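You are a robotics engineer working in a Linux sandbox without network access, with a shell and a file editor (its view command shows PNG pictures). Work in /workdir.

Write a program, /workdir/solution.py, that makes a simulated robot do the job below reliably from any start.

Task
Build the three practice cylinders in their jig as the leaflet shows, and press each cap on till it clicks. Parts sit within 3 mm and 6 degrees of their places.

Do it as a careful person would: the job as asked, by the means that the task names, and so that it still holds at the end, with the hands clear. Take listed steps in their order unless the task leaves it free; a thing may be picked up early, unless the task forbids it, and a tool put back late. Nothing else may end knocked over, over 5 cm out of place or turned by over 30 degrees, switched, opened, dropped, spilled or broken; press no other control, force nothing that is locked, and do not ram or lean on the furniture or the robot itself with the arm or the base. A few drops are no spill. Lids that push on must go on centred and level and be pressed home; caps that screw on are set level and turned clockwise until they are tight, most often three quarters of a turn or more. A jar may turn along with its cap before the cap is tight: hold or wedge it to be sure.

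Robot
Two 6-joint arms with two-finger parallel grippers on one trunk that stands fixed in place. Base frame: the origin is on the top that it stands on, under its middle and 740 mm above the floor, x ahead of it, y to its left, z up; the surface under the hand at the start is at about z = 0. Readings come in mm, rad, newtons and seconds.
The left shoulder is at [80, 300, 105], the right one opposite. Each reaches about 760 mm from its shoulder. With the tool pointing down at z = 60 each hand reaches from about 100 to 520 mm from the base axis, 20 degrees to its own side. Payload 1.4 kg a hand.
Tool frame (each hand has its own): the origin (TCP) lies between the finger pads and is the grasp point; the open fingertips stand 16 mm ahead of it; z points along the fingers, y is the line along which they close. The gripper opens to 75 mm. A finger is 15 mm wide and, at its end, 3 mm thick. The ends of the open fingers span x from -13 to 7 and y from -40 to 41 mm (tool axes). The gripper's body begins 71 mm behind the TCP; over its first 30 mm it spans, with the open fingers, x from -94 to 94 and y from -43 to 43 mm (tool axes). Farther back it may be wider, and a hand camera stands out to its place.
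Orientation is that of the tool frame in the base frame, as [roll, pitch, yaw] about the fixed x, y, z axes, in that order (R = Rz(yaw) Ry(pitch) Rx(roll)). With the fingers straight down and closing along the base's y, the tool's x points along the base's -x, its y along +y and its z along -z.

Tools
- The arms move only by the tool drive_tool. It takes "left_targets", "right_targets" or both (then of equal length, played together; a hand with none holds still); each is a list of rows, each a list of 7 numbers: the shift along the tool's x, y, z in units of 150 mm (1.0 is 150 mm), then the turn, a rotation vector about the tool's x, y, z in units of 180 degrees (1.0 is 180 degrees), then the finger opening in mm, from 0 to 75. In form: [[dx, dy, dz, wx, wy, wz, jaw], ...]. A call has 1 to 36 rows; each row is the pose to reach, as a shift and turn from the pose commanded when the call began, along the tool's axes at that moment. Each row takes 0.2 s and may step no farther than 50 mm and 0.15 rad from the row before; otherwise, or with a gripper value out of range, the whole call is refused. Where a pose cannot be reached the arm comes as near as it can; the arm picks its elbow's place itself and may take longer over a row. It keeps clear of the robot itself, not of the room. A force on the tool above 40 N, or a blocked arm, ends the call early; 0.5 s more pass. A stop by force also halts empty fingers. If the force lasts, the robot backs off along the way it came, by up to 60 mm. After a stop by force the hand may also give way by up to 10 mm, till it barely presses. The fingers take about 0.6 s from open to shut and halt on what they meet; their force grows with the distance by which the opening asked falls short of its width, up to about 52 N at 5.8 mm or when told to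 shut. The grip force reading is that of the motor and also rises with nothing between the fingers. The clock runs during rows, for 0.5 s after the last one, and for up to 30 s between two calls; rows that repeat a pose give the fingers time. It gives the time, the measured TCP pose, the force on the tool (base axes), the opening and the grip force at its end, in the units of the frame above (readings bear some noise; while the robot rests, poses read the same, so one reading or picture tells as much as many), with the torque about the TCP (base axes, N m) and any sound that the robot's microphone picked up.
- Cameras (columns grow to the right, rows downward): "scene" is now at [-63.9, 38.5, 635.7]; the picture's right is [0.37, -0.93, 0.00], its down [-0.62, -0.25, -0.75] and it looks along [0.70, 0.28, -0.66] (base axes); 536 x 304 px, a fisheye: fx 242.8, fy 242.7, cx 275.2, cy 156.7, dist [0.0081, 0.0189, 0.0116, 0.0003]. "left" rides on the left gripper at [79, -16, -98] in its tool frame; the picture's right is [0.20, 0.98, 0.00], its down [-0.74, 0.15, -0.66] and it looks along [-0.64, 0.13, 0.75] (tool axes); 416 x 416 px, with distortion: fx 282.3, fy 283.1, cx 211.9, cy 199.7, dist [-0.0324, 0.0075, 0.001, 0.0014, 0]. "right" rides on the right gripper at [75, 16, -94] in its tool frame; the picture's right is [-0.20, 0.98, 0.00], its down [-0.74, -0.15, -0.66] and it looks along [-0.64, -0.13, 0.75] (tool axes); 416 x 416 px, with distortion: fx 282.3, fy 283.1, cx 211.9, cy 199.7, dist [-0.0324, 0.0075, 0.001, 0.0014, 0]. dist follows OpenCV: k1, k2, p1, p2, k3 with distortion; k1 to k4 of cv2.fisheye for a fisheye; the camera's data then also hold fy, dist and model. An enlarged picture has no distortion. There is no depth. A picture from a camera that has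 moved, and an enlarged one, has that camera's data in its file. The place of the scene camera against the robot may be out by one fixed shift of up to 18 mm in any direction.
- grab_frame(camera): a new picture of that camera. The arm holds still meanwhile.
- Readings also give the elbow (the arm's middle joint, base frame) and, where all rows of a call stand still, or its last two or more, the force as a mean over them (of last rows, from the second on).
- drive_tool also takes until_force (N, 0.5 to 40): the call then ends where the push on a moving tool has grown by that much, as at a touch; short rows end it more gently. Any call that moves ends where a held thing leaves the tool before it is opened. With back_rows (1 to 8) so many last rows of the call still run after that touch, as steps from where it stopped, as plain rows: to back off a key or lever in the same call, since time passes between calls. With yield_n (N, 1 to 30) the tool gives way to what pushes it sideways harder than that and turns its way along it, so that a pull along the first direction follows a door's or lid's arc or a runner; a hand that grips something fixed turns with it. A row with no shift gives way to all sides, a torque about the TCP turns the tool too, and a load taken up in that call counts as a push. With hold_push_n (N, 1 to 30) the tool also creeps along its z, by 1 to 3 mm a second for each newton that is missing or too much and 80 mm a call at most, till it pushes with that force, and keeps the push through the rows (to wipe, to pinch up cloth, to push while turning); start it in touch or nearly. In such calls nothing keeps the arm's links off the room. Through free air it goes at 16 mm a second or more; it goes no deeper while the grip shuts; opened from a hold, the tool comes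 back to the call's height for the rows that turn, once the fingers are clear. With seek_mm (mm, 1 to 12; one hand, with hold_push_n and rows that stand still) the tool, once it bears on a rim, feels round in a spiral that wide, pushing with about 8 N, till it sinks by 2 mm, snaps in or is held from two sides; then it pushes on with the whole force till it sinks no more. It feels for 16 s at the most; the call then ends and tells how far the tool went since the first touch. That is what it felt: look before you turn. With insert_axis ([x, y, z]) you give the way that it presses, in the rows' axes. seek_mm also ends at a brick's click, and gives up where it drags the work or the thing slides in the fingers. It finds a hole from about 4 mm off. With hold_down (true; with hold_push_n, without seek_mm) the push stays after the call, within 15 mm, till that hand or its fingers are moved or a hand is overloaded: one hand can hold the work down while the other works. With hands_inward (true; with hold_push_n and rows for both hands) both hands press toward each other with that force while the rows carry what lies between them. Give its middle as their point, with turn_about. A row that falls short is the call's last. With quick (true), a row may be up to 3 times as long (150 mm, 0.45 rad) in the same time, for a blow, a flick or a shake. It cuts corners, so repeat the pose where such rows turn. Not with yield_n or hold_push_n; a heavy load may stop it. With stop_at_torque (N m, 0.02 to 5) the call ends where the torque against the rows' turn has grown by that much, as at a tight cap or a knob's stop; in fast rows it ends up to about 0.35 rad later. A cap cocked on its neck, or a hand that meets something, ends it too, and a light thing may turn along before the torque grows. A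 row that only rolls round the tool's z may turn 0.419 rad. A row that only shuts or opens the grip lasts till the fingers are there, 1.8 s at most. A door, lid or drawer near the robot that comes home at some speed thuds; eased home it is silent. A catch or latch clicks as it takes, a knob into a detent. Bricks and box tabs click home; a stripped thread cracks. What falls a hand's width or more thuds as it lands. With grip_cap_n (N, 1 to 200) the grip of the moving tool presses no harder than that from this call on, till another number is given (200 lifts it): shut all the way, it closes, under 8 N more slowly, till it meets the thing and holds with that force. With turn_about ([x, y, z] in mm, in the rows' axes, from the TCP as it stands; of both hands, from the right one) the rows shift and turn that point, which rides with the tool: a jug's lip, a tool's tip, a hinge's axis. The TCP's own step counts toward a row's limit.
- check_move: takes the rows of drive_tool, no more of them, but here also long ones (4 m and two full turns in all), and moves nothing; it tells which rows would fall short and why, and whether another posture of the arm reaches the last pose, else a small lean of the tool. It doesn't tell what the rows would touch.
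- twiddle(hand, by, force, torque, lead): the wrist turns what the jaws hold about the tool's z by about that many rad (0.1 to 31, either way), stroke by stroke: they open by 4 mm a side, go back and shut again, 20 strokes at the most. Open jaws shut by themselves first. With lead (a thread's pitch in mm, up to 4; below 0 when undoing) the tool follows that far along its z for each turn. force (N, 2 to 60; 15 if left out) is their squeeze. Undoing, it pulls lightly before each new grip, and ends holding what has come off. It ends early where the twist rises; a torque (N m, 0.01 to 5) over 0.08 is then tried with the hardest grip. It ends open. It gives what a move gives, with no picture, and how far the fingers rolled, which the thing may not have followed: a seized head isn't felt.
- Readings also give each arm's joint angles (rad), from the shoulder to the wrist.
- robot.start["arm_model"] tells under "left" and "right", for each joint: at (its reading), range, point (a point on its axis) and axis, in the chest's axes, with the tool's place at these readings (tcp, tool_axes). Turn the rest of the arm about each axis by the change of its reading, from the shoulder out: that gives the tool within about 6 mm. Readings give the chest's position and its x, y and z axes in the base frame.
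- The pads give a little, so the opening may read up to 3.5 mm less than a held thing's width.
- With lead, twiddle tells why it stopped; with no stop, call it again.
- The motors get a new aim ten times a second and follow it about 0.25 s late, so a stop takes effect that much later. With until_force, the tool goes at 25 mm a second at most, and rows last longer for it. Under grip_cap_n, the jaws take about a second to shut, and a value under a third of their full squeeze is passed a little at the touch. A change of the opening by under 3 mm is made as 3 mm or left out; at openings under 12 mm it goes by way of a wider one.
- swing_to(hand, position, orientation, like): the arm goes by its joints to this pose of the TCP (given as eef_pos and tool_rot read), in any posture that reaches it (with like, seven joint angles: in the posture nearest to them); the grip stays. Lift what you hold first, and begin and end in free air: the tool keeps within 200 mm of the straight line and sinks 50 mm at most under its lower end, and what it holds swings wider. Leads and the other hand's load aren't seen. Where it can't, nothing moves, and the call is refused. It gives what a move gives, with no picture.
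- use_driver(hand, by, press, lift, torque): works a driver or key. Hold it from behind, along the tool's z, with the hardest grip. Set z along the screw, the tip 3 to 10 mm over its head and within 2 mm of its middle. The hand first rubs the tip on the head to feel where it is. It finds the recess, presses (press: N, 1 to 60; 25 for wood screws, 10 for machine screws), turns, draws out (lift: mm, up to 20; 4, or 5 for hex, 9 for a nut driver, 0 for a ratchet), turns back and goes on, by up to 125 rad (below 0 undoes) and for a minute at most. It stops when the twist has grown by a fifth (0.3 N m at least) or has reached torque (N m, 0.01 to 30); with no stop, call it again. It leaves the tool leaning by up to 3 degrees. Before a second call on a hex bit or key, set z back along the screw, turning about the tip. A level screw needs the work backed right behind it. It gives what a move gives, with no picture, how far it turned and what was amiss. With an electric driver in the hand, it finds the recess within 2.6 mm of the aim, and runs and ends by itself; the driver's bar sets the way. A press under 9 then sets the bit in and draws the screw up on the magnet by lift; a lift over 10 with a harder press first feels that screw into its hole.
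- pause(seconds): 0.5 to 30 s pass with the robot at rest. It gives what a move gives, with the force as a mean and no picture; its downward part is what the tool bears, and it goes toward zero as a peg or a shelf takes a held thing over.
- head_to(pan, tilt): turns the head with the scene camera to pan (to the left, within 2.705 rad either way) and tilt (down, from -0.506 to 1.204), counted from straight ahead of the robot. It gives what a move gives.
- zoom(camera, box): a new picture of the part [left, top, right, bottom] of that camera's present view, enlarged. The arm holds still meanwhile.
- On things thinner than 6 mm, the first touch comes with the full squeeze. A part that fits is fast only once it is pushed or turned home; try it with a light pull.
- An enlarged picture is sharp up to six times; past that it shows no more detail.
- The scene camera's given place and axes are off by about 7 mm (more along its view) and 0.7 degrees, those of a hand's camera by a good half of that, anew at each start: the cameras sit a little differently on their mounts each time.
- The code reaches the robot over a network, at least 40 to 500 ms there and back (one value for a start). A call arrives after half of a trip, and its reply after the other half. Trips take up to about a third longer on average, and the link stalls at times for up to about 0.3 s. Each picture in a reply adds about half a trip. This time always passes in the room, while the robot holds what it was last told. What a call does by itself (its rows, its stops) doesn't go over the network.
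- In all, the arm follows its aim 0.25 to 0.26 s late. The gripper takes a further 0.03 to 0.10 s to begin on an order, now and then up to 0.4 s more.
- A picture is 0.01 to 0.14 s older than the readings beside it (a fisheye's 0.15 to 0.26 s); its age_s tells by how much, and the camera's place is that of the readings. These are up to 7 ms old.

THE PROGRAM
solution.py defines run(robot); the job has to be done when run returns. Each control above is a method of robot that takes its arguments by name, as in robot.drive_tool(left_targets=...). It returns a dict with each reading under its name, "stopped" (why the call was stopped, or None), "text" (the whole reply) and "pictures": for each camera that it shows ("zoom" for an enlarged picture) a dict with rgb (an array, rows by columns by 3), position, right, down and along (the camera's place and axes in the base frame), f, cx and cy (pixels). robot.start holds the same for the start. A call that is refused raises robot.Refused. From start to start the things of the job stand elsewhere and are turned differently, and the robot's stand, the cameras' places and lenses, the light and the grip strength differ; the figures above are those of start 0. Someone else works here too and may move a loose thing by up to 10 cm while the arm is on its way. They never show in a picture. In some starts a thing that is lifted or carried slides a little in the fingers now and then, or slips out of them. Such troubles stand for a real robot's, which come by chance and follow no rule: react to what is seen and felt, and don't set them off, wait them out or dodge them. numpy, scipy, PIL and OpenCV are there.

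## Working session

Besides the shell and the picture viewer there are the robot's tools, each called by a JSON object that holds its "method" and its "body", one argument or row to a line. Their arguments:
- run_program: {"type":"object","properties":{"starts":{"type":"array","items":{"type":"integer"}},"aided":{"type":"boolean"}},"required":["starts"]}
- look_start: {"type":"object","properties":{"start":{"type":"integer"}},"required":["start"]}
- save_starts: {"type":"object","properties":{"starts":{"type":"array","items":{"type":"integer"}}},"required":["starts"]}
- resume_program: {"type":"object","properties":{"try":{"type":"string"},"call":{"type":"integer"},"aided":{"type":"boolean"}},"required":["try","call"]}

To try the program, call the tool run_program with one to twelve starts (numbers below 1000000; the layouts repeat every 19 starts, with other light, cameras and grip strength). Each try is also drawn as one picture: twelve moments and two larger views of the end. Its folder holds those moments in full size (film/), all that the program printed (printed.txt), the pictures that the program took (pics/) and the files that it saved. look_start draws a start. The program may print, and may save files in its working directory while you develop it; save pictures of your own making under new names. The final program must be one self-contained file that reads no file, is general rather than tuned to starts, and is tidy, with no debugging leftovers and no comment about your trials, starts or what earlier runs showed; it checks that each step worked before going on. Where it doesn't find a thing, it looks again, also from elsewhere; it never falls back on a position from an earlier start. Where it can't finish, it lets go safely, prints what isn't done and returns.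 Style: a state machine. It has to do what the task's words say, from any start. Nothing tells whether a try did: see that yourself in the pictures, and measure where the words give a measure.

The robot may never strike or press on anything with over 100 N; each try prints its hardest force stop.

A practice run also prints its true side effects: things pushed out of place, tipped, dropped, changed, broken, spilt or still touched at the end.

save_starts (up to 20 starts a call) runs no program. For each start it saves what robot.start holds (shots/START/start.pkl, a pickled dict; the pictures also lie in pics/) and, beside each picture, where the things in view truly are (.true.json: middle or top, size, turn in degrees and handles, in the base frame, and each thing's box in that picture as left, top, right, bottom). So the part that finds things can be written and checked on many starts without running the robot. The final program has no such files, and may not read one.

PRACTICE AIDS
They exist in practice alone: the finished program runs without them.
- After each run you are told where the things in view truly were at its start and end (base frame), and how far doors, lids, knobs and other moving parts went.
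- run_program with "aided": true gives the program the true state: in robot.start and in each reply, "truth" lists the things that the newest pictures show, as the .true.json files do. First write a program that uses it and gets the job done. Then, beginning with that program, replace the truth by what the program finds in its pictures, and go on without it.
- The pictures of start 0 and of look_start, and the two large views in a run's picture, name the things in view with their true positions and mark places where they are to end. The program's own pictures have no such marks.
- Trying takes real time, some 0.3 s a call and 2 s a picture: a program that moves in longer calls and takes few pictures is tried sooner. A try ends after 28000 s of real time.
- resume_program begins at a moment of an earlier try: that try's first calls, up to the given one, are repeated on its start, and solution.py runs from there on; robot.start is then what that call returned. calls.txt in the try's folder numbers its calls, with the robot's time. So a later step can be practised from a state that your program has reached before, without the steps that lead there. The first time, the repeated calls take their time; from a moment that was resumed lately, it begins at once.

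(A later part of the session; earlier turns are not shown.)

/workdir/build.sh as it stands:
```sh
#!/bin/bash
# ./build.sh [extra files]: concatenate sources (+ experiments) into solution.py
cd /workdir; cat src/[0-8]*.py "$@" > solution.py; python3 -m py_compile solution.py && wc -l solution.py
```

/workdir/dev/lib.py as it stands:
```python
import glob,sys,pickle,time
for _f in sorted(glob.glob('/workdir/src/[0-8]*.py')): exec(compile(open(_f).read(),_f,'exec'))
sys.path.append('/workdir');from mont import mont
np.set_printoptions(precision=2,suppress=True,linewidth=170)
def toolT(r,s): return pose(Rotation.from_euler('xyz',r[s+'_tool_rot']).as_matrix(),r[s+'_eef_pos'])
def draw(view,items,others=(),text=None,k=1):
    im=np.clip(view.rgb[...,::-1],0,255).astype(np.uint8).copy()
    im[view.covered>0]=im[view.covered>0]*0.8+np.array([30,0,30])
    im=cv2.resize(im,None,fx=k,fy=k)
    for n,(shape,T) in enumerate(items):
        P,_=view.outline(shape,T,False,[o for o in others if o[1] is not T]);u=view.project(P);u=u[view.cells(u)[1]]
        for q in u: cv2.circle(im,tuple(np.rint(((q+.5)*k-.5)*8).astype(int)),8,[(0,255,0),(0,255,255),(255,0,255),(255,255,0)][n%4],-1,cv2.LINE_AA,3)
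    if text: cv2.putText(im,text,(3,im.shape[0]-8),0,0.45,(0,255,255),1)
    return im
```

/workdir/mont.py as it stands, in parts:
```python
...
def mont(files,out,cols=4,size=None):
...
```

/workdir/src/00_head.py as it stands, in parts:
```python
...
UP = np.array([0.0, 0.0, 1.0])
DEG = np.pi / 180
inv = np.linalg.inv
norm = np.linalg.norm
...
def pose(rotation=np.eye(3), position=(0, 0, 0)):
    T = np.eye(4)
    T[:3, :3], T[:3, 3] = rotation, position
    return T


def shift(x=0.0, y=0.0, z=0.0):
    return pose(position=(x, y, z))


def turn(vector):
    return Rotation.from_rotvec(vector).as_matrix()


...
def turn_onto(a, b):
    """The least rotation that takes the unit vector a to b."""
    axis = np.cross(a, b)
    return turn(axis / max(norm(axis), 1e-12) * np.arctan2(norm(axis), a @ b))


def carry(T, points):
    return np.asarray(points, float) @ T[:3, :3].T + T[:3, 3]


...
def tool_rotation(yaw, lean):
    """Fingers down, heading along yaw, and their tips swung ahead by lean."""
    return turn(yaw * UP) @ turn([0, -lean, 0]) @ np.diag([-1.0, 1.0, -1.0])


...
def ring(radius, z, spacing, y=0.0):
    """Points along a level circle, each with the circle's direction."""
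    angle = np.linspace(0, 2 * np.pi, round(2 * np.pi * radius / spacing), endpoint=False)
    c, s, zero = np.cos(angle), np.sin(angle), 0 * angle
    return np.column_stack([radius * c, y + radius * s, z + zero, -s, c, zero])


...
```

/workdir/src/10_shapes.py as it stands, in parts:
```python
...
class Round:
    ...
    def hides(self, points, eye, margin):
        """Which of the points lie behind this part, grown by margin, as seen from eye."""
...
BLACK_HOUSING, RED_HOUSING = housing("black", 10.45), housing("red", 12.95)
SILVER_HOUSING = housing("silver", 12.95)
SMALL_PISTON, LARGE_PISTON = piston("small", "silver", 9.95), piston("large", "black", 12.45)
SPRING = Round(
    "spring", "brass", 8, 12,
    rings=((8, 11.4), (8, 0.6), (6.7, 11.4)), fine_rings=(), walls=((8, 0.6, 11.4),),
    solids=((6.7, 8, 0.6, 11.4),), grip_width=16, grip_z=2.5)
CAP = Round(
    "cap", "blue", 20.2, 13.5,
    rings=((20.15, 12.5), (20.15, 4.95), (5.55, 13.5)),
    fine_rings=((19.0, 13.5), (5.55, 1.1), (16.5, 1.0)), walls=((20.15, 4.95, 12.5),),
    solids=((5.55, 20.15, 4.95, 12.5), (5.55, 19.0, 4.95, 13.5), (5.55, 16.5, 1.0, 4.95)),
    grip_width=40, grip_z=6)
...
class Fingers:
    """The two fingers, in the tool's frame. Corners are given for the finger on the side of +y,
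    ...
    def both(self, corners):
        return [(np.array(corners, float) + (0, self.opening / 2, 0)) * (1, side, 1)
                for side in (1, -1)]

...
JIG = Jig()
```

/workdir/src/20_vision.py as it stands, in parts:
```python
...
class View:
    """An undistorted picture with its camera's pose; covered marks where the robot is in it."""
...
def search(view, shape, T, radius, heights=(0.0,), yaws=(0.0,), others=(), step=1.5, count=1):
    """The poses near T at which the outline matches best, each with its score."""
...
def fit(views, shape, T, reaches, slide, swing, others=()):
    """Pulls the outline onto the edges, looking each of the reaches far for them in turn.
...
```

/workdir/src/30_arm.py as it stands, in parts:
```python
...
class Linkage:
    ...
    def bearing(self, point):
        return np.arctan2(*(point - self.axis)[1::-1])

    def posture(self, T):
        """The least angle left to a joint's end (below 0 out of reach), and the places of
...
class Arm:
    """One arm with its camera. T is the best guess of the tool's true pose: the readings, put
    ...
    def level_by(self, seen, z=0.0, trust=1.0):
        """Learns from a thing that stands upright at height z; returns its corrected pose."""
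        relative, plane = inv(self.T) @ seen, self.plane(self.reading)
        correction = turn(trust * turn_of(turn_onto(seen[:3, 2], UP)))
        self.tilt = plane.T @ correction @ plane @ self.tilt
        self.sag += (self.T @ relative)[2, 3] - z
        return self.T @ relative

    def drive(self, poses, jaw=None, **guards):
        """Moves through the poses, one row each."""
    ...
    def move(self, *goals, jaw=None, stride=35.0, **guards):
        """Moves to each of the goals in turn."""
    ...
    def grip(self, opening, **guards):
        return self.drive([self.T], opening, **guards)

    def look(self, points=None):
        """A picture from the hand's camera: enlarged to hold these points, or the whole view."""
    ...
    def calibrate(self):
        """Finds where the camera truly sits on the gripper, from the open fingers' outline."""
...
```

{"method": "run_program", "body": {
  "starts": [1],
  "aided": true
}}

```text
start 1: the program ran to its end; ended at 64 s after 69 calls; force stops 0; side effects: none; picture: runs/007_start1/film.png
truly, at the start (base frame, mm): cylinder housing middle [324.0, 235.0, 13.0], turned 109.0 degrees; small piston middle [286.0, 181.0, 19.0], turned 173.0 degrees; cylinder housing middle [404.0, 159.0, 13.0], turned -86.0 degrees; large piston middle [427.0, 96.0, 19.0], turned 112.0 degrees; cylinder housing middle [255.0, 108.0, 13.0], turned 20.0 degrees; large piston middle [151.0, 245.0, 19.0], turned -79.0 degrees; piston spring middle [316.0, -321.0, 6.0], turned 153.0 degrees; cylinder cap middle [265.0, -201.0, 7.0], turned 88.0 degrees; cylinder cap middle [262.0, -59.0, 7.0], turned -50.0 degrees; cylinder cap middle [433.0, -202.0, 7.0], turned -129.0 degrees; blanking block middle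 [370.0, -436.0, 14.0], turned -90.0 degrees; seal plate middle [280.0, -434.0, 12.0], turned -90.0 degrees; solenoid valve middle [370.0, -494.0, 26.0], turned -90.0 degrees; valve coil middle [450.0, -500.0, 14.0], turned -90.0 degrees; valve coil middle [450.0, -560.0, 14.0], turned -90.0 degrees; seal plate middle [280.0, -546.0, 12.0], turned -90.0 degrees
truly, at the end (base frame, mm): cylinder housing middle [324.0, 235.0, 13.0], turned 109.0 degrees; small piston middle [286.0, 181.0, 19.0], turned 173.0 degrees; piston spring middle [381.0, -11.0, 6.0], turned -50.0 degrees; cylinder housing middle [404.0, 159.0, 13.0], turned -86.0 degrees; large piston middle [427.0, 96.0, 19.0], turned 112.0 degrees; piston spring middle [378.0, -87.0, 6.0], turned -144.0 degrees; cylinder housing middle [255.0, 108.0, 13.0], turned 20.0 degrees; large piston middle [151.0, 245.0, 19.0], turned -79.0 degrees; cylinder cap middle [265.0, -201.0, 7.0], turned 88.0 degrees; cylinder cap middle [262.0, -59.0, 7.0], turned -50.0 degrees; cylinder cap middle [433.0, -202.0, 7.0], turned -129.0 degrees; cylinder leaflet middle [638.0, -9.0, 133.0], turned -91.0 degrees
 true err [0.59 0.98 0.75] [ 0.15 -0.07 -0.21] F [ 0.8 -0.9  0.5]
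B step [ 2.65 -2.67  0.35] read err [-0.85  0.47 -0.25] true err [-2.47  2.02 -0.12] [-0.03 -0.03 -0.06] F [-0.1  0.9  1.4]
B step [ 2.25  1.04 -1.75] read err [-0.15 -1.64 -0.85] true err [ 0.25 -1.68 -0.88] [-0.5   0.37  0.13] F [1.6 2.4 1.1]
B step [-2.74  2.69  3.43] read err [ 0.54 -0.59 -1.43] true err [ 1.8  -2.11 -1.79] [-0.22  0.17  0.03] F [ 2.7  1.2 -0.4]
B rms [0.55 0.81 1.02 1.12 1.44 1.27]
C step [ 1.36  1.9  -0.61] read err [-0.26  0.2   2.91] true err [-0.35  0.69  3.47] [-0.06 -0.03  0.14] F [ 0.4 -0.2  2.2]
C step [-4.16 -2.68 -3.02] read err [ 0.26 -0.12 -0.58] true err [ 0.07 -0.2  -1.01] [ 0.12  0.01 -0.2 ] F [1.8 2.  0. ]
C step [-0.19  0.8   0.67] read err [0.09 0.1  1.43] true err [ 0.35 -0.2   1.66] [ 0.15  0.02 -0.16] F [ 0.3 -0.7  1.1]
C step [ 2.63 -2.16 -3.3 ] read err [-0.33 -0.34 -0.4 ] true err [-1.64  1.04 -0.24] [ 0.02 -0.04  0.33] F [-0.3  0.2  1.4]
C step [-0.06 -1.01  3.84] read err [0.36 0.71 0.16] true err [0.29 0.71 0.26] [-0.04  0.11  0.02] F [-0.9  0.2  1.5]
C step [-0.38  1.54 -3.26] read err [ 0.18  0.46 -0.54] true err [ 1.27 -0.86 -0.43] [-0.01  0.16 -0.02] F [-2.1 -3.3  0.4]
C step [1.85 2.35 1.77] read err [ 0.55 -1.15  1.13] true err [ 0.1  -0.58  1.07] [-0.03  0.1  -0.01] F [-0.4  1.6  1.1]
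C step [-5.78 -1.32 -0.99] read err [-0.82  0.42 -0.61] true err [-0.08 -0.22 -1.06] [-0.07  0.28 -0.07] F [1.8 0.3 0.5]
C rms [0.42 0.55 1.27 0.76 0.64 1.52]
D step [ 4.9  -0.78  2.77] read err [ 0.    0.38 -1.07] true err [-0.98  1.35 -1.39] [ 0.22 -0.2  -0.01] F [-1.2 -1.  -1.2]
D step [-2.51 -1.42  0.06] read err [ 0.01 -0.58 -0.46] true err [ 0.19 -0.63 -0.18] [ 0.09  0.03 -0.02] F [ 0.4 -0.2 -0.2]
D step [ 1.86  4.63 -0.94] read err [-0.36  0.77  0.74] true err [ 0.51 -0.16  0.85] [0.09 0.01 0.03] F [-1.1 -1.9 -0.1]
D step [-1.53 -3.41 -2.77] read err [ 0.83 -0.09 -0.73] true err [-0.19  1.35 -0.55] [-0.11  0.27 -0.02] F [-1.1 -0.3  0.4]
D step [-0.78  0.16  3.06] read err [-0.02 -0.16  0.64] true err [ 0.05 -0.78  0.42] [-0.01  0.18 -0.01] F [-0.4  0.1 -0.5]
D step [ 3.81 -1.29  1.24] read err [-1.01  0.49 -0.84] true err [-0.75  0.11 -0.83] [-0.09  0.14 -0.06] F [1.8 1.6 1.2]
D step [-1.63  3.38 -2.35] read err [-0.27 -0.98  0.15] true err [-0.25 -0.8   0.01] [-0.03  0.19 -0.02] F [0.3 0.3 0.4]
D step [-0.42 -1.18  2.19] read err [0.32 0.58 0.71] true err [0.19 1.   0.91] [ 0.13 -0.01 -0.  ] F [-1.3 -1.1 -0.8]
D rms [0.5  0.58 0.71 0.5  0.89 0.77]
```

```bash
cd /workdir; cat $(ls -d runs/* | tail -1)/printed.txt
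```

```text
True [ 77.89  12.18 -97.31]
0.9408602150537635 [[  1.     0.02  -0.01 329.62]
 [ -0.02   1.    -0.06 -29.35]
 [  0.     0.06   1.     2.06]
 [  0.     0.     0.     1.  ]]
A step [0.7  0.43 4.04] read err [ 0.8  -0.03 -0.34] true err [ 0.8   0.28 -0.43] [ 0.15 -0.01 -0.22] F [-2.  -0.1 -1.2]
A step [-0.83 -0.89  0.02] read err [0.53 1.19 0.18] true err [0.92 0.8  0.05] [ 0.13  0.01 -0.06] F [ 0.5  1.8 -0.5]
A step [ 0.88  1.42 -1.65] read err [-1.28 -1.32  0.95] true err [-1.08 -1.64  1.35] [0.09 0.05 0.01] F [-1.6 -0.3 -1. ]
A step [-2.78 -0.72 -0.24] read err [ 0.18 -0.08 -0.76] true err [ 0.9  -0.8  -1.11] [-0.11  0.29  0.03] F [3.3 3.5 0.9]
A step [-2.5   1.4  -0.82] read err [ 0.2  -0.2   0.12] true err [ 0.1  -0.37  0.05] [-0.1   0.34  0.24] F [3.4 2.  0.2]
A step [ 2.29 -0.11  1.34] read err [0.11 0.81 0.06] true err [-0.57  1.63  0.53] [ 0.19 -0.01  0.24] F [-2.5 -2.1 -0.8]
A step [ 2.28  0.76 -0.25] read err [-0.38  0.14  0.75] true err [-0.66  0.8   0.67] [ 0.34 -0.15  0.03] F [-3.2 -2.3 -0.4]
A step [ 2.09 -3.36  0.05] read err [ 0.41  0.96 -0.45] true err [ 0.03  0.97 -0.45] [-0.05  0.2  -0.08] F [-2.6 -0.8 -1.3]
A rms [0.61 0.78 0.55 0.73 1.03 0.72]
B step [-0.72  0.17 -1.2 ] read err [ 0.42 -0.57  0.2 ] true err [ 0.39 -0.53  0.5 ] [-0.11  0.27 -0.08] F [0.2 0.7 1.5]
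B step [-3.13 -0.29  0.95] read err [-0.97 -0.61 -1.65] true err [ 0.19 -1.8  -2.21] [-0.21  0.31 -0.1 ] F [3.2 2.7 0. ]
B step [-0.33  2.17  1.64] read err [ 0.13 -0.17 -0.34] true err [ 0.39 -0.54 -0.4 ] [0.05 0.01 0.05] F [3.  2.7 0. ]
B step [1.93 1.18 1.17] read err [0.27 0.52 1.43] true err [0.08 0.65 1.73] [ 0.41 -0.41  0.09] F [-2.6 -3.4 -1.1]
B step [-1.87 -1.17 -1.09] read err [0.47 0.97 0.79] true err [0.59 0.98 0.75] [ 0.15 -0.07 -0.21] F [ 0.8 -0.9  0.5]
B step [ 2.65 -2.67  0.35] read err [-0.85  0.47 -0.25] true err [-2.47  2.02 -0.12] [-0.03 -0.03 -0.06] F [-0.1  0.9  1.4]
B step [ 2.25  1.04 -1.75] read err [-0.15 -1.64 -0.85] true err [ 0.25 -1.68 -0.88] [-0.5   0.37  0.13] F [1.6 2.4 1.1]
B step [-2.74  2.69  3.43] read err [ 0.54 -0.59 -1.43] true err [ 1.8  -2.11 -1.79] [-0.22  0.17  0.03] F [ 2.7  1.2 -0.4]
B rms [0.55 0.81 1.02 1.12 1.44 1.27]
C step [ 1.36  1.9  -0.61] read err [-0.26  0.2   2.91] true err [-0.35  0.69  3.47] [-0.06 -0.03  0.14] F [ 0.4 -0.2  2.2]
C step [-4.16 -2.68 -3.02] read err [ 0.26 -0.12 -0.58] true err [ 0.07 -0.2  -1.01] [ 0.12  0.01 -0.2 ] F [1.8 2.  0. ]
C step [-0.19  0.8   0.67] read err [0.09 0.1  1.43] true err [ 0.35 -0.2   1.66] [ 0.15  0.02 -0.16] F [ 0.3 -0.7  1.1]
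C step [ 2.63 -2.16 -3.3 ] read err [-0.33 -0.34 -0.4 ] true err [-1.64  1.04 -0.24] [ 0.02 -0.04  0.33] F [-0.3  0.2  1.4]
C step [-0.06 -1.01  3.84] read err [0.36 0.71 0.16] true err [0.29 0.71 0.26] [-0.04  0.11  0.02] F [-0.9  0.2  1.5]
C step [-0.38  1.54 -3.26] read err [ 0.18  0.46 -0.54] true err [ 1.27 -0.86 -0.43] [-0.01  0.16 -0.02] F [-2.1 -3.3  0.4]
C step [1.85 2.35 1.77] read err [ 0.55 -1.15  1.13] true err [ 0.1  -0.58  1.07] [-0.03  0.1  -0.01] F [-0.4  1.6  1.1]
C step [-5.78 -1.32 -0.99] read err [-0.82  0.42 -0.61] true err [-0.08 -0.22 -1.06] [-0.07  0.28 -0.07] F [1.8 0.3 0.5]
C rms [0.42 0.55 1.27 0.76 0.64 1.52]
D step [ 4.9  -0.78  2.77] read err [ 0.    0.38 -1.07] true err [-0.98  1.35 -1.39] [ 0.22 -0.2  -0.01] F [-1.2 -1.  -1.2]
D step [-2.51 -1.42  0.06] read err [ 0.01 -0.58 -0.46] true err [ 0.19 -0.63 -0.18] [ 0.09  0.03 -0.02] F [ 0.4 -0.2 -0.2]
D step [ 1.86  4.63 -0.94] read err [-0.36  0.77  0.74] true err [ 0.51 -0.16  0.85] [0.09 0.01 0.03] F [-1.1 -1.9 -0.1]
D step [-1.53 -3.41 -2.77] read err [ 0.83 -0.09 -0.73] true err [-0.19  1.35 -0.55] [-0.11  0.27 -0.02] F [-1.1 -0.3  0.4]
D step [-0.78  0.16  3.06] read err [-0.02 -0.16  0.64] true err [ 0.05 -0.78  0.42] [-0.01  0.18 -0.01] F [-0.4  0.1 -0.5]
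D step [ 3.81 -1.29  1.24] read err [-1.01  0.49 -0.84] true err [-0.75  0.11 -0.83] [-0.09  0.14 -0.06] F [1.8 1.6 1.2]
D step [-1.63  3.38 -2.35] read err [-0.27 -0.98  0.15] true err [-0.25 -0.8   0.01] [-0.03  0.19 -0.02] F [0.3 0.3 0.4]
D step [-0.42 -1.18  2.19] read err [0.32 0.58 0.71] true err [0.19 1.   0.91] [ 0.13 -0.01 -0.  ] F [-1.3 -1.1 -0.8]
D rms [0.5  0.58 0.71 0.5  0.89 0.77]
```

```bash
cd /workdir
cat > src/40_plan.py <<'E'
# ---------------------------------------------------------------- choosing how to hold a part

CLEAR_Z = 62.0      # nothing that belongs to the job stands higher than this
BENCH_DEPTH = 585.0  # the leaflets stand beyond this x
LEANS = np.array([5, 10, 15, 20, 25, 30, 35, 40]) * DEG


def holding(shape, place, yaw, lean):
    """The tool's pose that holds an upright part whose foot is at place."""
    R = tool_rotation(yaw, lean)
    position = place + UP * shape.grip_z
    position = position - R @ (0.5 + 4 * np.sin(lean), 0, 14)
    position[2] = place[2] + shape.grip_z - (R @ Fingers.TIP[0])[2]
    return pose(R, position)


def hand_points(opening):
    """Points over the fingers, the gripper's body and the camera, in the tool's frame."""
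    fingers = Fingers(opening)
    tip, knee, root = (np.array(c, float) for c in (fingers.TIP, fingers.KNEE, fingers.ROOT))
    levels = [tip + s * (knee - tip) for s in (0, 0.25, 0.5, 0.75)]
    levels += [knee + s * (root - knee) for s in (0, 0.2, 0.4, 0.6, 0.8, 1)]
    finger = np.vstack([c[:2] + s * (c[2:] - c[:2]) for c in levels for s in np.linspace(0, 1, 5)])
    body = [(x, y, z) for x in (-94, -50, 15) for y in (-43, 0, 43) for z in (-71, -101)]
    camera = [(x, y, z) for x, z in ((68, -82), (96, -88), (96, -120)) for y in (-36, 0, 36)]
    return np.vstack([*fingers.both(finger), body, camera])


def gap_to(points, shape, T):
    """The least distance from the points to a thing at T."""
    local = carry(inv(T), points)
    if shape is JIG:
        low, high = (JIG.NEAR, -JIG.END - 14, 0), (JIG.FAR, JIG.END + 14, JIG.TOP)
        return norm(local - np.clip(local, low, high), axis=1).min()
    radius, z = norm(local[:, :2], axis=1), local[:, 2]
    return min(np.hypot(np.maximum(radius - outer, 0), z - np.clip(z, z0, z1)).min()
               for _, outer, z0, z1 in shape.solids)


def pose_cost(arm, T, rise, opening, shape, place, things):
    """What speaks against working with the tool at T and up to rise above it; inf if it can't."""
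    room, links = arm.linkage.posture(T)
    room = min(room, arm.linkage.posture(shift(z=rise) @ T)[0])
    if room < 0.04:
        return np.inf
    points = carry(T, hand_points(opening))
    upper_arm = links[0] + np.linspace(-0.4, 1, 12)[:, None] * (links[1] - links[0])
    own = norm(points[:, None] - upper_arm, axis=2).min() - 50
    near = [(s, P) for s, P in things if norm(P[:2, 3] - place[:2]) < 260]
    gap = min([gap_to(points, s, P) for s, P in near] + [points[-9:, 2].min()])
    if own < 0 or gap < 1.0:
        return np.inf
    eye = carry(shift(z=15) @ T, arm.mount[:3, 3])
    marks = place + ring(shape.radius, shape.height / 2, 6)[:, :3]
    hidden = np.any([s.hides(carry(inv(P), marks), carry(inv(P), eye), 1.0)
                     for s, P in near if s is not JIG] + [np.zeros(len(marks), bool)], axis=0)
    return (30 * max(0.16 - room, 0) + 0.15 * max(30 - own, 0) + 0.15 * max(9 - gap, 0) ** 2
            + 0.06 * max(points[:, 0].max() - BENCH_DEPTH, 0) + 8 * hidden.mean())


@dataclass
class Grasp:
    """One way to take a part from its place to another."""
    arm: Arm
    lean: float
    pick_yaw: float
    put_yaw: float
    cost: float


def best_yaw(arm, shape, place, lean, opening, things, facing, weight):
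    """The best heading for the tool at a part's place, and its cost."""
    options = []
    for yaw in facing + np.arange(-11, 13) * 15 * DEG:
        T = holding(shape, place, yaw, lean)
        cost = pose_cost(arm, T, CLEAR_Z - place[2], opening, shape, place, things)
        options.append((cost + weight * (yaw - facing) ** 2, yaw))
    return min(options)


def plan_grasp(arm, shape, source, target, things, facing):
    """The best way for this arm; facing is the heading from which the target is best seen."""
    options = []
    for lean in LEANS:
        put_cost, put_yaw = best_yaw(arm, shape, target, lean, shape.grip_width + 8, things,
                                     facing, 2.0)
        if np.isfinite(put_cost):
            pick_cost, pick_yaw = best_yaw(arm, shape, source, lean, shape.grip_width + 18, things,
                                           arm.linkage.bearing(source), 0.5)
            options.append(Grasp(arm, lean, pick_yaw, put_yaw,
                                 pick_cost + put_cost + 12 * (lean - 8 * DEG) ** 2))
    return min(options, key=lambda g: g.cost, default=Grasp(arm, 0, 0, 0, np.inf))


E
cat > exp.py <<'E'
import pickle
np.set_printoptions(precision=2,suppress=True,linewidth=170)
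LOG=[]
def rec(tag,view,items,others=()):
    LOG.append((tag,view.rgb.astype(np.uint8),view.f,view.centre,view.camera,view.covered,[(s.name,T) for s,T in items],[(s.name,T) for s,T in others]))
def around(shape,T,m):
    r=shape.radius+m
    return carry(T,[(x,y,z) for x,y in ((r,0),(-r,0),(0,r),(0,-r)) for z in (0,shape.height)])
def park(a):
    sg=1 if a.side=='left' else -1
    T=a.T.copy();T[2,3]=max(T[2,3],90);a.move(T,pose(tool_rotation(0,20*DEG),(230,320*sg,220)),jaw=75)
def extra(r): return [l for l in r['text'].split('\n') if not l.startswith(('left_','right_','time_s','chest','head pan','left joints','right joints'))]
def truth(robot,name,xy):
    r=robot.grab_frame(camera='scene')
    print('   truth',[(t['centre'],t['tilt']) for t in r['truth'] if name in t['name'] and np.hypot(t['centre'][0]-xy[0],t['centre'][1]-xy[1])<40])
def run(robot):
    try: run2(robot)
    finally: pickle.dump(LOG,open('log.pkl','wb'))
def run2(robot):
    arms=[Arm(robot,s) for s in ('left','right')]
    for a in arms: print(a.calibrate(),a.mount[:3,3]);park(a)
    robot.head_to(pan=0,tilt=1.0)
    J=shift(331,-35,0)
    loose=[(BLACK_HOUSING,(324,235),0),(RED_HOUSING,(404,159),1),(SMALL_PISTON,(286,181),0),(LARGE_PISTON,(427,96),1),(SPRING,(381,-11),0),(SPRING,(378,-87),1),(CAP,(262,-59),0),(CAP,(265,-201),1)]
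    built=[]
    for n,(shape,xy,slot) in enumerate(loose):
        F=JIG.FLOOR
        seat,entry={'housing':(F,12),'piston':(F+3,F+21),'spring':(F+22,F+41),'cap':(F+21.05,F+41)}[shape.name.split()[-1]]
        others=[(s,shift(*p,0)) for s,p,_ in loose[n+1:]]
        things=others+[(JIG,J)]+[(s,J@T) for s,T,k in built if k!=slot]
        target=carry(J,[0,JIG.POCKETS[slot],seat])
        g=min((plan_grasp(a,shape,np.array([*xy,0.]),target,things,0.0) for a in arms),key=lambda g:g.cost);a=g.arm
        print('=====',shape.name,a.side,np.array([g.lean,g.pick_yaw,g.put_yaw])/DEG,g.cost)
        for b in arms:
            if b is not a and b.T[2,3]<200: park(b)
        P=shift(*xy,0);H=lambda P,up:shift(z=up)@holding(shape,P[:3,3],g.pick_yaw,g.lean)
        T=a.T.copy();T[2,3]=max(T[2,3],85)
        a.move(T,H(P,CLEAR_Z-shape.grip_z),jaw=shape.grip_width+22)
        v=a.look(around(shape,P,28));sc,P=search(v,shape,P,25,heights=(-6,0,6),others=others)[0]
        f=fit([v],shape,P,(2.5,2,1.5,1,.7,.5),6,4*DEG,others);rec('hover',v,[(shape,f.T)],others)
        print('hover',round(sc,2),round(f.support,2),f.T[:3,3],f.T[:2,2]/DEG);P=a.level_by(f.T,trust=.5 if shape is SPRING else 1)
        a.move(H(P,shape.height-shape.grip_z+6))
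        v=a.look(around(shape,P,8));sc,P=search(v,shape,shift(*P[:3,3]),6,others=others,step=.75)[0]
        f=fit([v],shape,P,(1.5,1,.7,.5,.4),3,2*DEG,others);rec('close',v,[(shape,f.T)],others)
        print('close',round(sc,2),round(f.support,2),f.T[:3,3],f.T[:2,2]/DEG);P=a.level_by(f.T,trust=.5 if shape is SPRING else 1)
        a.move(H(P,0),stride=8);print('down',a.T[:3,3]-H(P,0)[:3,3],a.force,extra(a.reply))
        held=inv(a.T)@shift(*P[:3,3]);a.grip(0);print('grip',a.width,a.reply[a.side+'_finger_force'],a.force)
        goal=lambda z:J@shift(0,JIG.POCKETS[slot],z)@pose(turn(g.put_yaw*UP))
        a.move(shift(z=CLEAR_Z)@a.T,stride=20)
        v=a.look(around(shape,a.T@held,8));sc,Q=search(v,shape,a.T@held,5,step=.75)[0]
        f=fit([v],shape,Q,(1.5,1,.7,.5,.4),3,3*DEG);rec('held',v,[(shape,f.T)]);h2=inv(a.T)@f.T
        print('held',round(sc,2),round(f.support,2),'moved',h2[:3,3]-held[:3,3],(h2[:3,2]-held[:3,2])/DEG,a.width);held=h2
        def tool(foot):
            R=tool_rotation(g.put_yaw,g.lean);R=turn_onto(R@held[:3,2],UP)@R
            return pose(R,foot-R@held[:3,3])
        spot=lambda z:carry(J,[0,JIG.POCKETS[slot],z])
        a.move(tool(spot(CLEAR_Z)),stride=25);a.move(tool(spot(entry+14)))
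        for it in range(6):
            bl=[(s,J@T) for s,T,k in built]+[(shape,a.T@held)];v=a.look()
            if it==0: sc,J=search(v,JIG,J,22,heights=(-5,0,5),yaws=np.arange(-4,5,2)*DEG,step=3,others=bl)[0]
            bl=[(s,J@T) for s,T,k in built]+[(shape,a.T@held)]
            f=fit([v],JIG,J,(4,3,2,1.5,1,.7),15,6*DEG,bl);rec('jig',v,[(JIG,f.T)],bl);J=a.level_by(f.T)
            e=carry(inv(J),(a.T@held)[:3,3])-[0,JIG.POCKETS[slot],entry];print('  servo',round(f.support,2),e,(a.T@held)[:2,2]/DEG)
            if it>0 and norm(e[:2])<.6: break
            G=tool(spot(entry+3.5))
            a.drive([shift(*(k*np.array([.7,1,.5])))@G for k in (2,-1.5,1,-.5,0,0)])
        v=a.look(np.vstack([around(shape,a.T@held,3),around(RED_HOUSING,J@shift(0,JIG.POCKETS[slot],F),2)]));rec('before',v,[(shape,a.T@held)]+[(s,J@T) for s,T,k in built if k==slot])
        T0=a.T;depth=(a.T@held)[2,3]-seat
        for z in (3,6,9,depth-3,depth,depth+2)+((depth+5,depth+8,depth+12) if shape is CAP else ()):
            if z>depth+2 and shape is not CAP: continue
            zc=locals().get('zc',0) if z!=3 else 0
            if z<=zc: continue
            a.drive([shift(z=-(z-zc)*k)@a.T for k in (.5,1,1)]);zc=z
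            print('  down',round(z,1),'foot',carry(inv(J),(a.T@held)[:3,3])-[0,JIG.POCKETS[slot],seat],a.force,a.width,extra(a.reply))
            if 'click' in a.reply['text']: break
        v=a.look(np.vstack([around(shape,a.T@held,3),around(RED_HOUSING,J@shift(0,JIG.POCKETS[slot],F),2)]));rec('in',v,[(shape,a.T@held)])
        a.grip(shape.grip_width+8);print('open',extra(a.reply),a.force)
        a.move(shift(z=25)@a.T,stride=10)
        if shape is SPRING: seat=F+9
        built.append((shape,shift(0,JIG.POCKETS[slot],seat),slot))
        v=a.look();f=fit([v],JIG,J,(4,3,2,1.5,1,.7),15,6*DEG,[(s,J@T) for s,T,k in built]);J=a.level_by(f.T)
        bl=[(s,J@T) for s,T,k in built[:-1]];Q=J@built[-1][1]
        v=a.look(around(RED_HOUSING,J@shift(0,JIG.POCKETS[slot],F+6),8));f=fit([v],shape,Q,(2,1.5,1,.7,.5,.4),3,3*DEG,bl);rec('after',v,[(shape,f.T)],bl)
        print('after',round(f.support,2),carry(inv(J),f.T[:3,3]),f.T[:2,2]/DEG);truth(robot,shape.name.split()[-1],target)
E
./build.sh exp.py
cat > dev/show.py <<'E'
from lib import *
import os
SH={s.name:s for s in (BLACK_HOUSING,RED_HOUSING,SILVER_HOUSING,SMALL_PISTON,LARGE_PISTON,SPRING,CAP,JIG)}
def rundir(n): return sorted(glob.glob('/workdir/runs/*'))[-1] if n=='last' else glob.glob(f'/workdir/runs/{int(n):03d}_*')[0]
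def load(e):
    tag,rgb,f,c,cam,cov,items,oth=e
    if isinstance(rgb,bytes): rgb=cv2.imdecode(np.frombuffer(rgb,np.uint8),1)
    if isinstance(cov,bytes): cov=cv2.imdecode(np.frombuffer(cov,np.uint8),0)
    v=View(dict(rgb=rgb,f=f,cx=c[0],cy=c[1]),cam);v.covered=cov
    return tag,v,[(SH[n],T) for n,T in items],[(SH[n],T) for n,T in oth]
if __name__=='__main__':
    log=pickle.load(open(rundir(sys.argv[1])+'/log.pkl','rb'));sel=sys.argv[2].split(',');ims=[]
    for i,e in enumerate(log):
        if e[0] in sel or str(i) in sel or any('-' in s and int(s.split('-')[0])<=i<=int(s.split('-')[1]) for s in sel):
            tag,v,items,oth=load(e);ims.append(draw(v,[] if len(sys.argv)>5 else items,oth,f'{i} {tag}'))
    mont(ims,'/workdir/pics/m.png',int(sys.argv[3]) if len(sys.argv)>3 else 4,int(sys.argv[4]) if len(sys.argv)>4 else None)
E
```

```text
780 solution.py
```

{"method": "run_program", "body": {
  "starts": [1],
  "aided": true
}}

```text
start 1: the program ran to its end; ended at 281 s after 264 calls; force stops 0; side effects: none; picture: runs/008_start1/film.png
truly, at the start (base frame, mm): cylinder housing middle [324.0, 235.0, 13.0], turned 109.0 degrees; small piston middle [286.0, 181.0, 19.0], turned 173.0 degrees; cylinder housing middle [404.0, 159.0, 13.0], turned -86.0 degrees; large piston middle [427.0, 96.0, 19.0], turned 112.0 degrees; cylinder housing middle [255.0, 108.0, 13.0], turned 20.0 degrees; large piston middle [151.0, 245.0, 19.0], turned -79.0 degrees; piston spring middle [316.0, -321.0, 6.0], turned 153.0 degrees; cylinder cap middle [265.0, -201.0, 7.0], turned 88.0 degrees; cylinder cap middle [262.0, -59.0, 7.0], turned -50.0 degrees; cylinder cap middle [433.0, -202.0, 7.0], turned -129.0 degrees; blanking block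 middle [370.0, -436.0, 14.0], turned -90.0 degrees; seal plate middle [280.0, -434.0, 12.0], turned -90.0 degrees; solenoid valve middle [370.0, -494.0, 26.0], turned -90.0 degrees; valve coil middle [450.0, -500.0, 14.0], turned -90.0 degrees; valve coil middle [450.0, -560.0, 14.0], turned -90.0 degrees; seal plate middle [280.0, -546.0, 12.0], turned -90.0 degrees
truly, at the end (base frame, mm): cylinder housing middle [333.0, 30.0, 19.0], turned 124.0 degrees; small piston middle [340.0, 29.0, 30.0], turned -155.0 degrees; piston spring middle [328.0, 27.0, 32.0], turned -63.0 degrees; cylinder housing middle [333.0, -40.0, 19.0], turned -63.0 degrees; large piston middle [332.0, -40.0, 28.0], turned 139.0 degrees; cylinder housing middle [255.0, 108.0, 13.0], turned 20.0 degrees; large piston middle [151.0, 245.0, 19.0], turned -79.0 degrees; cylinder cap middle [333.0, -40.0, 34.0], turned 63.0 degrees; cylinder cap middle [346.0, 29.0, 42.0], turned -53.0 degrees; cylinder cap middle [433.0, -202.0, 7.0], turned -129.0 degrees; cylinder leaflet middle [638.0, -9.0, 133.0], turned -91.0 degrees
[-0.06  0.24  0.63] [-0.2  0.4  1.1] 14.7 []
  down 25.3 foot [-0.06  0.59 -1.57] [0.1 0.  1.2] 14.7 []
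open [] [-3.  -2.1 -1.1]
after 0.55 [-0.32  0.85 17.12] [-0.48 -0.38]
   truth [([334.0, -39.0, 21.0], 0)]
===== cap left [10.   -0.62  0.  ] 0.5671155316404508
hover 0.77 0.95 [262.91 -60.2    1.11] [-0.08  0.73]
close 0.7 0.98 [262.99 -60.37   0.25] [-0.03  0.09]
down [ 0.29  0.6  -0.7 ] [-3.7  5.2 -0.1] []
grip 38.0 59.9 [ 0.  -1.1 -0.1]
held 0.65 0.94 moved [-0.46  1.17 -1.33] [ 0.06 -1.23 -0.01] 38.0
  servo 0.94 [-2.63  8.37 14.71] [-0.56  1.08]
  servo 0.96 [ 0.24 -0.1   3.94] [0.31 0.35]
  down 3 foot [ 0.14 -0.1  22.19] [0.  0.5 2.2] 38.0 []
  down 6 foot [-0.01 -0.36 19.49] [-2.2  0.3 -0.5] 38.0 []
  down 9 foot [ 0.45 -0.31 16.39] [ 2.7 -2.3  4.5] 38.0 []
  down 20.9 foot [ 1.04 -0.3  12.3 ] [ 2.4 -0.1 18.1] 38.0 []
  down 23.9 foot [ 1.67 -0.71 11.41] [ 0.8  2.  21.3] 38.0 []
  down 25.9 foot [ 5.63 -2.84  9.43] [ 2.2  2.3 19.1] 38.0 []
  down 28.9 foot [10.12 -3.44  4.56] [ 4.3  1.1 19.9] 37.8 []
  down 31.9 foot [ 9.86 -2.92  3.67] [ 2.4  1.9 21.9] 37.8 []
  down 35.9 foot [ 8.81 -2.28  1.56] [ 1.2  3.5 25. ] 37.8 []
open [] [-0.3  1.3  1.8]
after 0.28 [ 1.09 69.92 28.15] [-2.47 -0.58]
   truth [([346.0, 29.0, 42.0], 21)]
===== cap right [10.   25.79  0.  ] 0.014621636149762005
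hover 0.83 0.99 [ 264.61 -198.39   -1.29] [0.25 0.78]
close 0.78 0.97 [ 264.46 -195.84   -0.99] [-0.01 -0.12]
down [-1.12 -0.33 -0.49] [-0.2 -0.7  1.4] []
grip 38.7 60.2 [-1.4 -1.3 -0.1]
held 0.74 0.99 moved [-0.55  0.08 -0.68] [ 0.44  0.15 -0.08] 38.7
  servo 0.97 [ 2.75 -9.14 11.81] [0.24 0.89]
  servo 0.97 [ 1.01 -1.25  3.24] [-0.09  0.45]
  servo 0.97 [-1.29 -0.9   0.53] [0.06 0.22]
  servo 0.97 [1.78 1.81 6.67] [-0.46 -0.21]
  servo 0.97 [-1.37 -0.54  1.37] [ 0.65 -0.04]
  servo 0.97 [-0.03  0.31  4.26] [ 0.28 -0.16]
  down 3 foot [ 0.36  0.71 23.01] [0.4 0.3 0.7] 38.7 []
  down 6 foot [-0.13  0.41 19.61] [0.5 0.4 1.2] 38.7 []
  down 9 foot [-0.23  0.3  16.61] [-0.1 -0.2  1.7] 38.7 []
  down 21.2 foot [-0.24  0.9   4.31] [-0.6 -0.3  0.6] 38.7 []
  down 24.2 foot [0.   1.05 1.42] [ 0.1 -0.4  1.6] 38.7 []
  down 26.2 foot [ 0.5   1.12 -0.08] [0.6 0.1 3.4] 38.7 []
  down 29.2 foot [ 1.02  0.62 -0.99] [-1.4  0.4  7.8] 38.7 []
  down 32.2 foot [ 0.98  0.56 -1.5 ] [ 0.4  1.9 14.2] 38.7 []
  down 36.2 foot [ 0.67  0.1  -3.19] [ 1.1  1.5 19.8] 38.7 ['heard: snap']
open [] [ 0.1 -1.1  1.4]
after 0.96 [ 0.67  0.3  27.76] [ 0.03 -0.  ]
   truth [([333.0, -40.0, 34.0], 0)]
```

```bash
cd /workdir; cat $(ls -d runs/* | tail -1)/printed.txt
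```

```text
True [ 76.52 -19.61 -96.75]
True [ 77.88  12.25 -97.29]
===== black housing left [ 10.   -13.81   0.  ] 2.414621636149762
hover 0.71 0.89 [324.68 234.95  -0.83] [ 0.32 -0.11]
close 0.68 0.87 [325.81 235.48   0.42] [-0.22  0.06]
down [0.79 0.27 0.19] [ 1.5 -0.3  1.9] []
grip 38.9 60.0 [-3.2  0.2  0.1]
held 0.66 0.82 moved [-0.02  0.59 -0.77] [-0.13 -0.09  0.02] 38.9
  servo 0.93 [-3.22  7.54 13.67] [ 0.   -0.78]
  servo 0.92 [1.26 1.11 1.64] [ 0.1  -0.64]
  servo 0.93 [0.65 0.42 1.97] [ 0.2  -0.09]
  servo 0.93 [-0.6  -0.95  3.8 ] [-0.07  0.33]
  servo 0.93 [ 0.95 -1.8   4.68] [-0.27  0.4 ]
  servo 0.95 [-0.45  0.05  3.74] [-0.09  0.18]
  down 3 foot [-0.32  0.9   6.54] [-1.4  1.1 -0.3] 38.9 []
  down 6 foot [0.29 0.84 3.54] [ 0.8 -0.6  1.9] 38.9 []
  down 9 foot [0.4  0.13 0.94] [ 1.  -0.6  1.4] 38.9 []
  down 10.7 foot [ 0.31  0.44 -0.96] [ 2.1 -1.9  3.7] 38.9 []
open [] [ 1.3  0.6 -0.1]
after 0.82 [ 0.36 69.98  6.45] [-0.23  0.03]
   truth [([333.0, 30.0, 19.0], 0)]
===== red housing left [ 10.   -22.27   0.  ] 2.4146216361497577
hover 0.81 0.98 [404.46 157.92  -0.74] [ 0.18 -0.17]
close 0.73 0.95 [405.15 158.94  -0.39] [ 0.11 -0.06]
down [ 0.72 -0.37 -1.36] [ 0.2 -0.1  1.7] []
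grip 38.9 60.1 [-3.7  1.5  0.6]
held 0.67 0.93 moved [-0.81  0.16 -0.7 ] [ 0.2  -0.37 -0.03] 38.9
  servo 0.91 [-0.52  0.08 12.82] [ 0.41 -0.43]
  servo 0.91 [1.23 0.88 2.7 ] [ 0.3  -0.39]
  servo 0.92 [0.39 2.29 0.97] [ 0.17 -0.25]
  servo 0.91 [ 1.39 -0.64  4.28] [-0.25  0.23]
  servo 0.9 [-0.18  0.11  2.84] [-0.05  0.  ]
  down 3 foot [-0.18  0.21  5.74] [ 2.1 -2.4  0.4] 38.9 []
  down 6 foot [-0.29 -0.44  3.25] [ 3.5 -2.9  1. ] 38.9 []
  down 9 foot [ 0.41 -0.45  0.75] [0.  1.5 1.1] 38.9 []
  down 9.8 foot [ 0.52  0.25 -0.85] [-0.6 -0.6  1.3] 38.9 []
open [] [ 2.7 -2.7  0.7]
after 0.85 [0.31 0.08 6.4 ] [-0.13  0.11]
   truth [([332.0, -40.0, 19.0], 0)]
===== small piston left [ 10.   -27.74   0.  ] 0.014621636149762005
hover 0.73 0.89 [286.01 181.09  -0.22] [-0.06 -0.14]
close 0.7 0.89 [285.59 180.21  -0.2 ] [-0.2 -0. ]
down [-0.06 -1.    0.64] [0.7 0.8 2.2] []
grip 8.5 59.9 [-1.6  0.1  1. ]
held 0.66 0.92 moved [-0.37 -0.96 -0.01] [-0.13 -0.5   0.03] 8.5
  servo 0.94 [-2.72 -1.53 16.58] [-0.07 -0.18]
  servo 0.94 [0.9  1.48 2.02] [-0.11  0.06]
  servo 0.95 [2.2  0.13 4.2 ] [-0.37  0.27]
  servo 0.94 [ 0.06 -1.05  3.2 ] [ 0.13 -0.04]
  servo 0.93 [-0.76  0.55  2.08] [ 0.3  -0.37]
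  servo 0.92 [-0.06  0.67  2.66] [ 0.25 -0.12]
  down 3 foot [-0.96  0.92 19.37] [ 2.8 -2.8  1.5] 8.5 []
  down 6 foot [-0.66  0.78 16.97] [-0.8  1.  -0.5] 8.5 []
  down 9 foot [-0.15  0.09 15.17] [0.4 0.  1.8] 8.5 []
  down 19.1 foot [-0.66  0.72  4.58] [-0.7  0.1  0.8] 8.5 []
  down 22.1 foot [-0.23  0.99  1.57] [ 0.2 -0.6  1.7] 8.5 []
  down 24.1 foot [-0.28  1.03 -0.53] [-1.5  1.3  2.2] 8.5 []
open [] [-3.2  3.5 -0.4]
after 0.98 [-0.84 70.59 10.85] [-0.55  0.1 ]
   truth [([332.0, 31.0, 28.0], 0)]
===== large piston left [ 10.   -29.05   0.  ] 0.014621636149762005
hover 0.8 0.93 [425.7   95.03   0.29] [-0.27  0.09]
close 0.75 0.95 [426.74  96.22  -0.44] [-0.11  0.03]
down [ 1.18 -0.77  0.29] [-3.2  1.3  0.2] []
grip 8.5 60.3 [-2.8  0.7  0.7]
held 0.73 0.92 moved [ 0.2  -0.49 -0.28] [-0.24  0.59  0.04] 8.5
  servo 0.93 [-1.26  1.13 11.41] [ 0.09 -0.42]
  servo 0.94 [ 1.39 -0.08  3.43] [-0.28  0.01]
  servo 0.93 [ 1.76 -0.67  4.7 ] [-0.39  0.29]
  servo 0.93 [0.2  0.24 4.07] [ 0.01 -0.15]
  down 3 foot [-0.28  1.83 17.97] [ 3.9 -4.4  2.2] 8.5 []
  down 6 foot [-0.42  0.55 14.47] [ 2.7 -2.7  0.8] 8.5 []
  down 9 foot [ 0.17  1.   10.07] [ 4.  -4.8  0.9] 8.5 []
  down 19.1 foot [-0.34  0.81  1.87] [ 1.4 -1.7  1.3] 8.5 []
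  down 22.1 foot [0.17 1.1  0.07] [-1.5  1.7 -1.1] 8.5 []
  down 24.1 foot [ 0.47  1.32 -0.43] [ 2.2 -3.1  6. ] 8.5 []
open [] [ 0.4 -0.2 -1.3]
after 0.96 [-0.29  0.62 10.32] [-0.54 -0.07]
   truth [([332.0, -39.0, 28.0], 0)]
===== spring left [10.    0.92  0.  ] 0.32304677368380447
hover 0.85 0.89 [383.67 -11.22  -4.5 ] [-0.13  0.1 ]
close 0.79 0.96 [385.47 -10.61   0.42] [ 0.63 -0.48]
down [-0.   -0.72  2.05] [ 2.  -3.   6.8] []
grip 14.6 60.5 [-0.9  1.9  2.1]
held 0.69 0.97 moved [0.1  0.27 0.44] [ 0.98  0.42 -0.17] 14.6
  servo 0.96 [-0.41  0.37 12.04] [0.37 0.1 ]
  servo 0.95 [-1.27 -0.82  2.92] [0.28 0.25]
  servo 0.96 [-0.64 -0.36  2.55] [0.13 0.2 ]
  servo 0.96 [ 1.56 -0.63  3.98] [-0.35  0.01]
  servo 0.95 [-0.    0.89  2.78] [-0.04 -0.17]
  servo 0.94 [0.61 0.29 3.76] [-0.18  0.02]
  down 3 foot [-1.18  0.04 21.65] [ 0.2 -0.4  0.3] 14.6 []
  down 6 foot [-1.34 -0.06 18.46] [0.1 0.7 1.7] 14.6 []
  down 9 foot [-0.88  0.37 14.66] [-3.8  3.5 -1.3] 14.6 []
  down 19.7 foot [-0.49  0.36 11.36] [-1.2  2.2 16. ] 14.6 []
  down 22.7 foot [-0.92  0.52 10.06] [ 1.  -0.6 20.4] 14.4 []
  down 24.7 foot [-0.82  0.32  9.86] [-0.8  0.  21.9] 14.4 []
open [] [ 0.6 -0.3  0.7]
after 0.65 [ 0.14 70.22 15.9 ] [ 0.71 -0.11]
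   truth [([322.0, 28.0, 38.0], 90)]
===== spring right [5.   3.82 0.  ] 4.5655942068053115
hover 0.87 0.88 [379.63 -78.39  -2.49] [-0.16 -2.68]
close 0.78 0.86 [378.24 -79.92   0.57] [-0.51 -0.95]
down [-1.81 -0.67  1.52] [4.5 1.4 8.7] []
grip 14.7 60.5 [-3.1 -2.2  4.3]
held 0.7 0.97 moved [-0.23 -0.87  0.  ] [ 0.71  0.76 -0.05] 14.7
  servo 0.98 [ 3.13 -7.7   9.18] [0.62 1.8 ]
  servo 0.97 [ 2.55 -2.66  3.24] [-0.59  0.13]
  servo 0.97 [ 0.44 -0.24  4.34] [-0.01 -0.04]
  down 3 foot [-0.01 -0.14 20.63] [-0.1  0.3  2.1] 14.7 []
  down 6 foot [-0.52 -0.89 17.43] [1.7 1.1 1.4] 14.7 []
  down 9 foot [-0.31 -0.15 15.03] [0.1 0.  1.3] 14.7 []
  down 20.3 foot [-0.17  0.79  3.83] [-0.3 -1.3  1.8] 14.7 []
  down 23.3 foot [-0.06  0.24  0.63] [-0.2  0.4  1.1] 14.7 []
  down 25.3 foot [-0.06  0.59 -1.57] [0.1 0.  1.2] 14.7 []
open [] [-3.  -2.1 -1.1]
after 0.55 [-0.32  0.85 17.12] [-0.48 -0.38]
   truth [([334.0, -39.0, 21.0], 0)]
===== cap left [10.   -0.62  0.  ] 0.5671155316404508
hover 0.77 0.95 [262.91 -60.2    1.11] [-0.08  0.73]
close 0.7 0.98 [262.99 -60.37   0.25] [-0.03  0.09]
down [ 0.29  0.6  -0.7 ] [-3.7  5.2 -0.1] []
grip 38.0 59.9 [ 0.  -1.1 -0.1]
held 0.65 0.94 moved [-0.46  1.17 -1.33] [ 0.06 -1.23 -0.01] 38.0
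  servo 0.94 [-2.63  8.37 14.71] [-0.56  1.08]
  servo 0.96 [ 0.24 -0.1   3.94] [0.31 0.35]
  down 3 foot [ 0.14 -0.1  22.19] [0.  0.5 2.2] 38.0 []
  down 6 foot [-0.01 -0.36 19.49] [-2.2  0.3 -0.5] 38.0 []
  down 9 foot [ 0.45 -0.31 16.39] [ 2.7 -2.3  4.5] 38.0 []
  down 20.9 foot [ 1.04 -0.3  12.3 ] [ 2.4 -0.1 18.1] 38.0 []
  down 23.9 foot [ 1.67 -0.71 11.41] [ 0.8  2.  21.3] 38.0 []
  down 25.9 foot [ 5.63 -2.84  9.43] [ 2.2  2.3 19.1] 38.0 []
  down 28.9 foot [10.12 -3.44  4.56] [ 4.3  1.1 19.9] 37.8 []
  down 31.9 foot [ 9.86 -2.92  3.67] [ 2.4  1.9 21.9] 37.8 []
  down 35.9 foot [ 8.81 -2.28  1.56] [ 1.2  3.5 25. ] 37.8 []
open [] [-0.3  1.3  1.8]
after 0.28 [ 1.09 69.92 28.15] [-2.47 -0.58]
   truth [([346.0, 29.0, 42.0], 21)]
===== cap right [10.   25.79  0.  ] 0.014621636149762005
hover 0.83 0.99 [ 264.61 -198.39   -1.29] [0.25 0.78]
close 0.78 0.97 [ 264.46 -195.84   -0.99] [-0.01 -0.12]
down [-1.12 -0.33 -0.49] [-0.2 -0.7  1.4] []
grip 38.7 60.2 [-1.4 -1.3 -0.1]
held 0.74 0.99 moved [-0.55  0.08 -0.68] [ 0.44  0.15 -0.08] 38.7
  servo 0.97 [ 2.75 -9.14 11.81] [0.24 0.89]
  servo 0.97 [ 1.01 -1.25  3.24] [-0.09  0.45]
  servo 0.97 [-1.29 -0.9   0.53] [0.06 0.22]
  servo 0.97 [1.78 1.81 6.67] [-0.46 -0.21]
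  servo 0.97 [-1.37 -0.54  1.37] [ 0.65 -0.04]
  servo 0.97 [-0.03  0.31  4.26] [ 0.28 -0.16]
  down 3 foot [ 0.36  0.71 23.01] [0.4 0.3 0.7] 38.7 []
  down 6 foot [-0.13  0.41 19.61] [0.5 0.4 1.2] 38.7 []
  down 9 foot [-0.23  0.3  16.61] [-0.1 -0.2  1.7] 38.7 []
  down 21.2 foot [-0.24  0.9   4.31] [-0.6 -0.3  0.6] 38.7 []
  down 24.2 foot [0.   1.05 1.42] [ 0.1 -0.4  1.6] 38.7 []
  down 26.2 foot [ 0.5   1.12 -0.08] [0.6 0.1 3.4] 38.7 []
  down 29.2 foot [ 1.02  0.62 -0.99] [-1.4  0.4  7.8] 38.7 []
  down 32.2 foot [ 0.98  0.56 -1.5 ] [ 0.4  1.9 14.2] 38.7 []
  down 36.2 foot [ 0.67  0.1  -3.19] [ 1.1  1.5 19.8] 38.7 ['heard: snap']
open [] [ 0.1 -1.1  1.4]
after 0.96 [ 0.67  0.3  27.76] [ 0.03 -0.  ]
   truth [([333.0, -40.0, 34.0], 0)]
```

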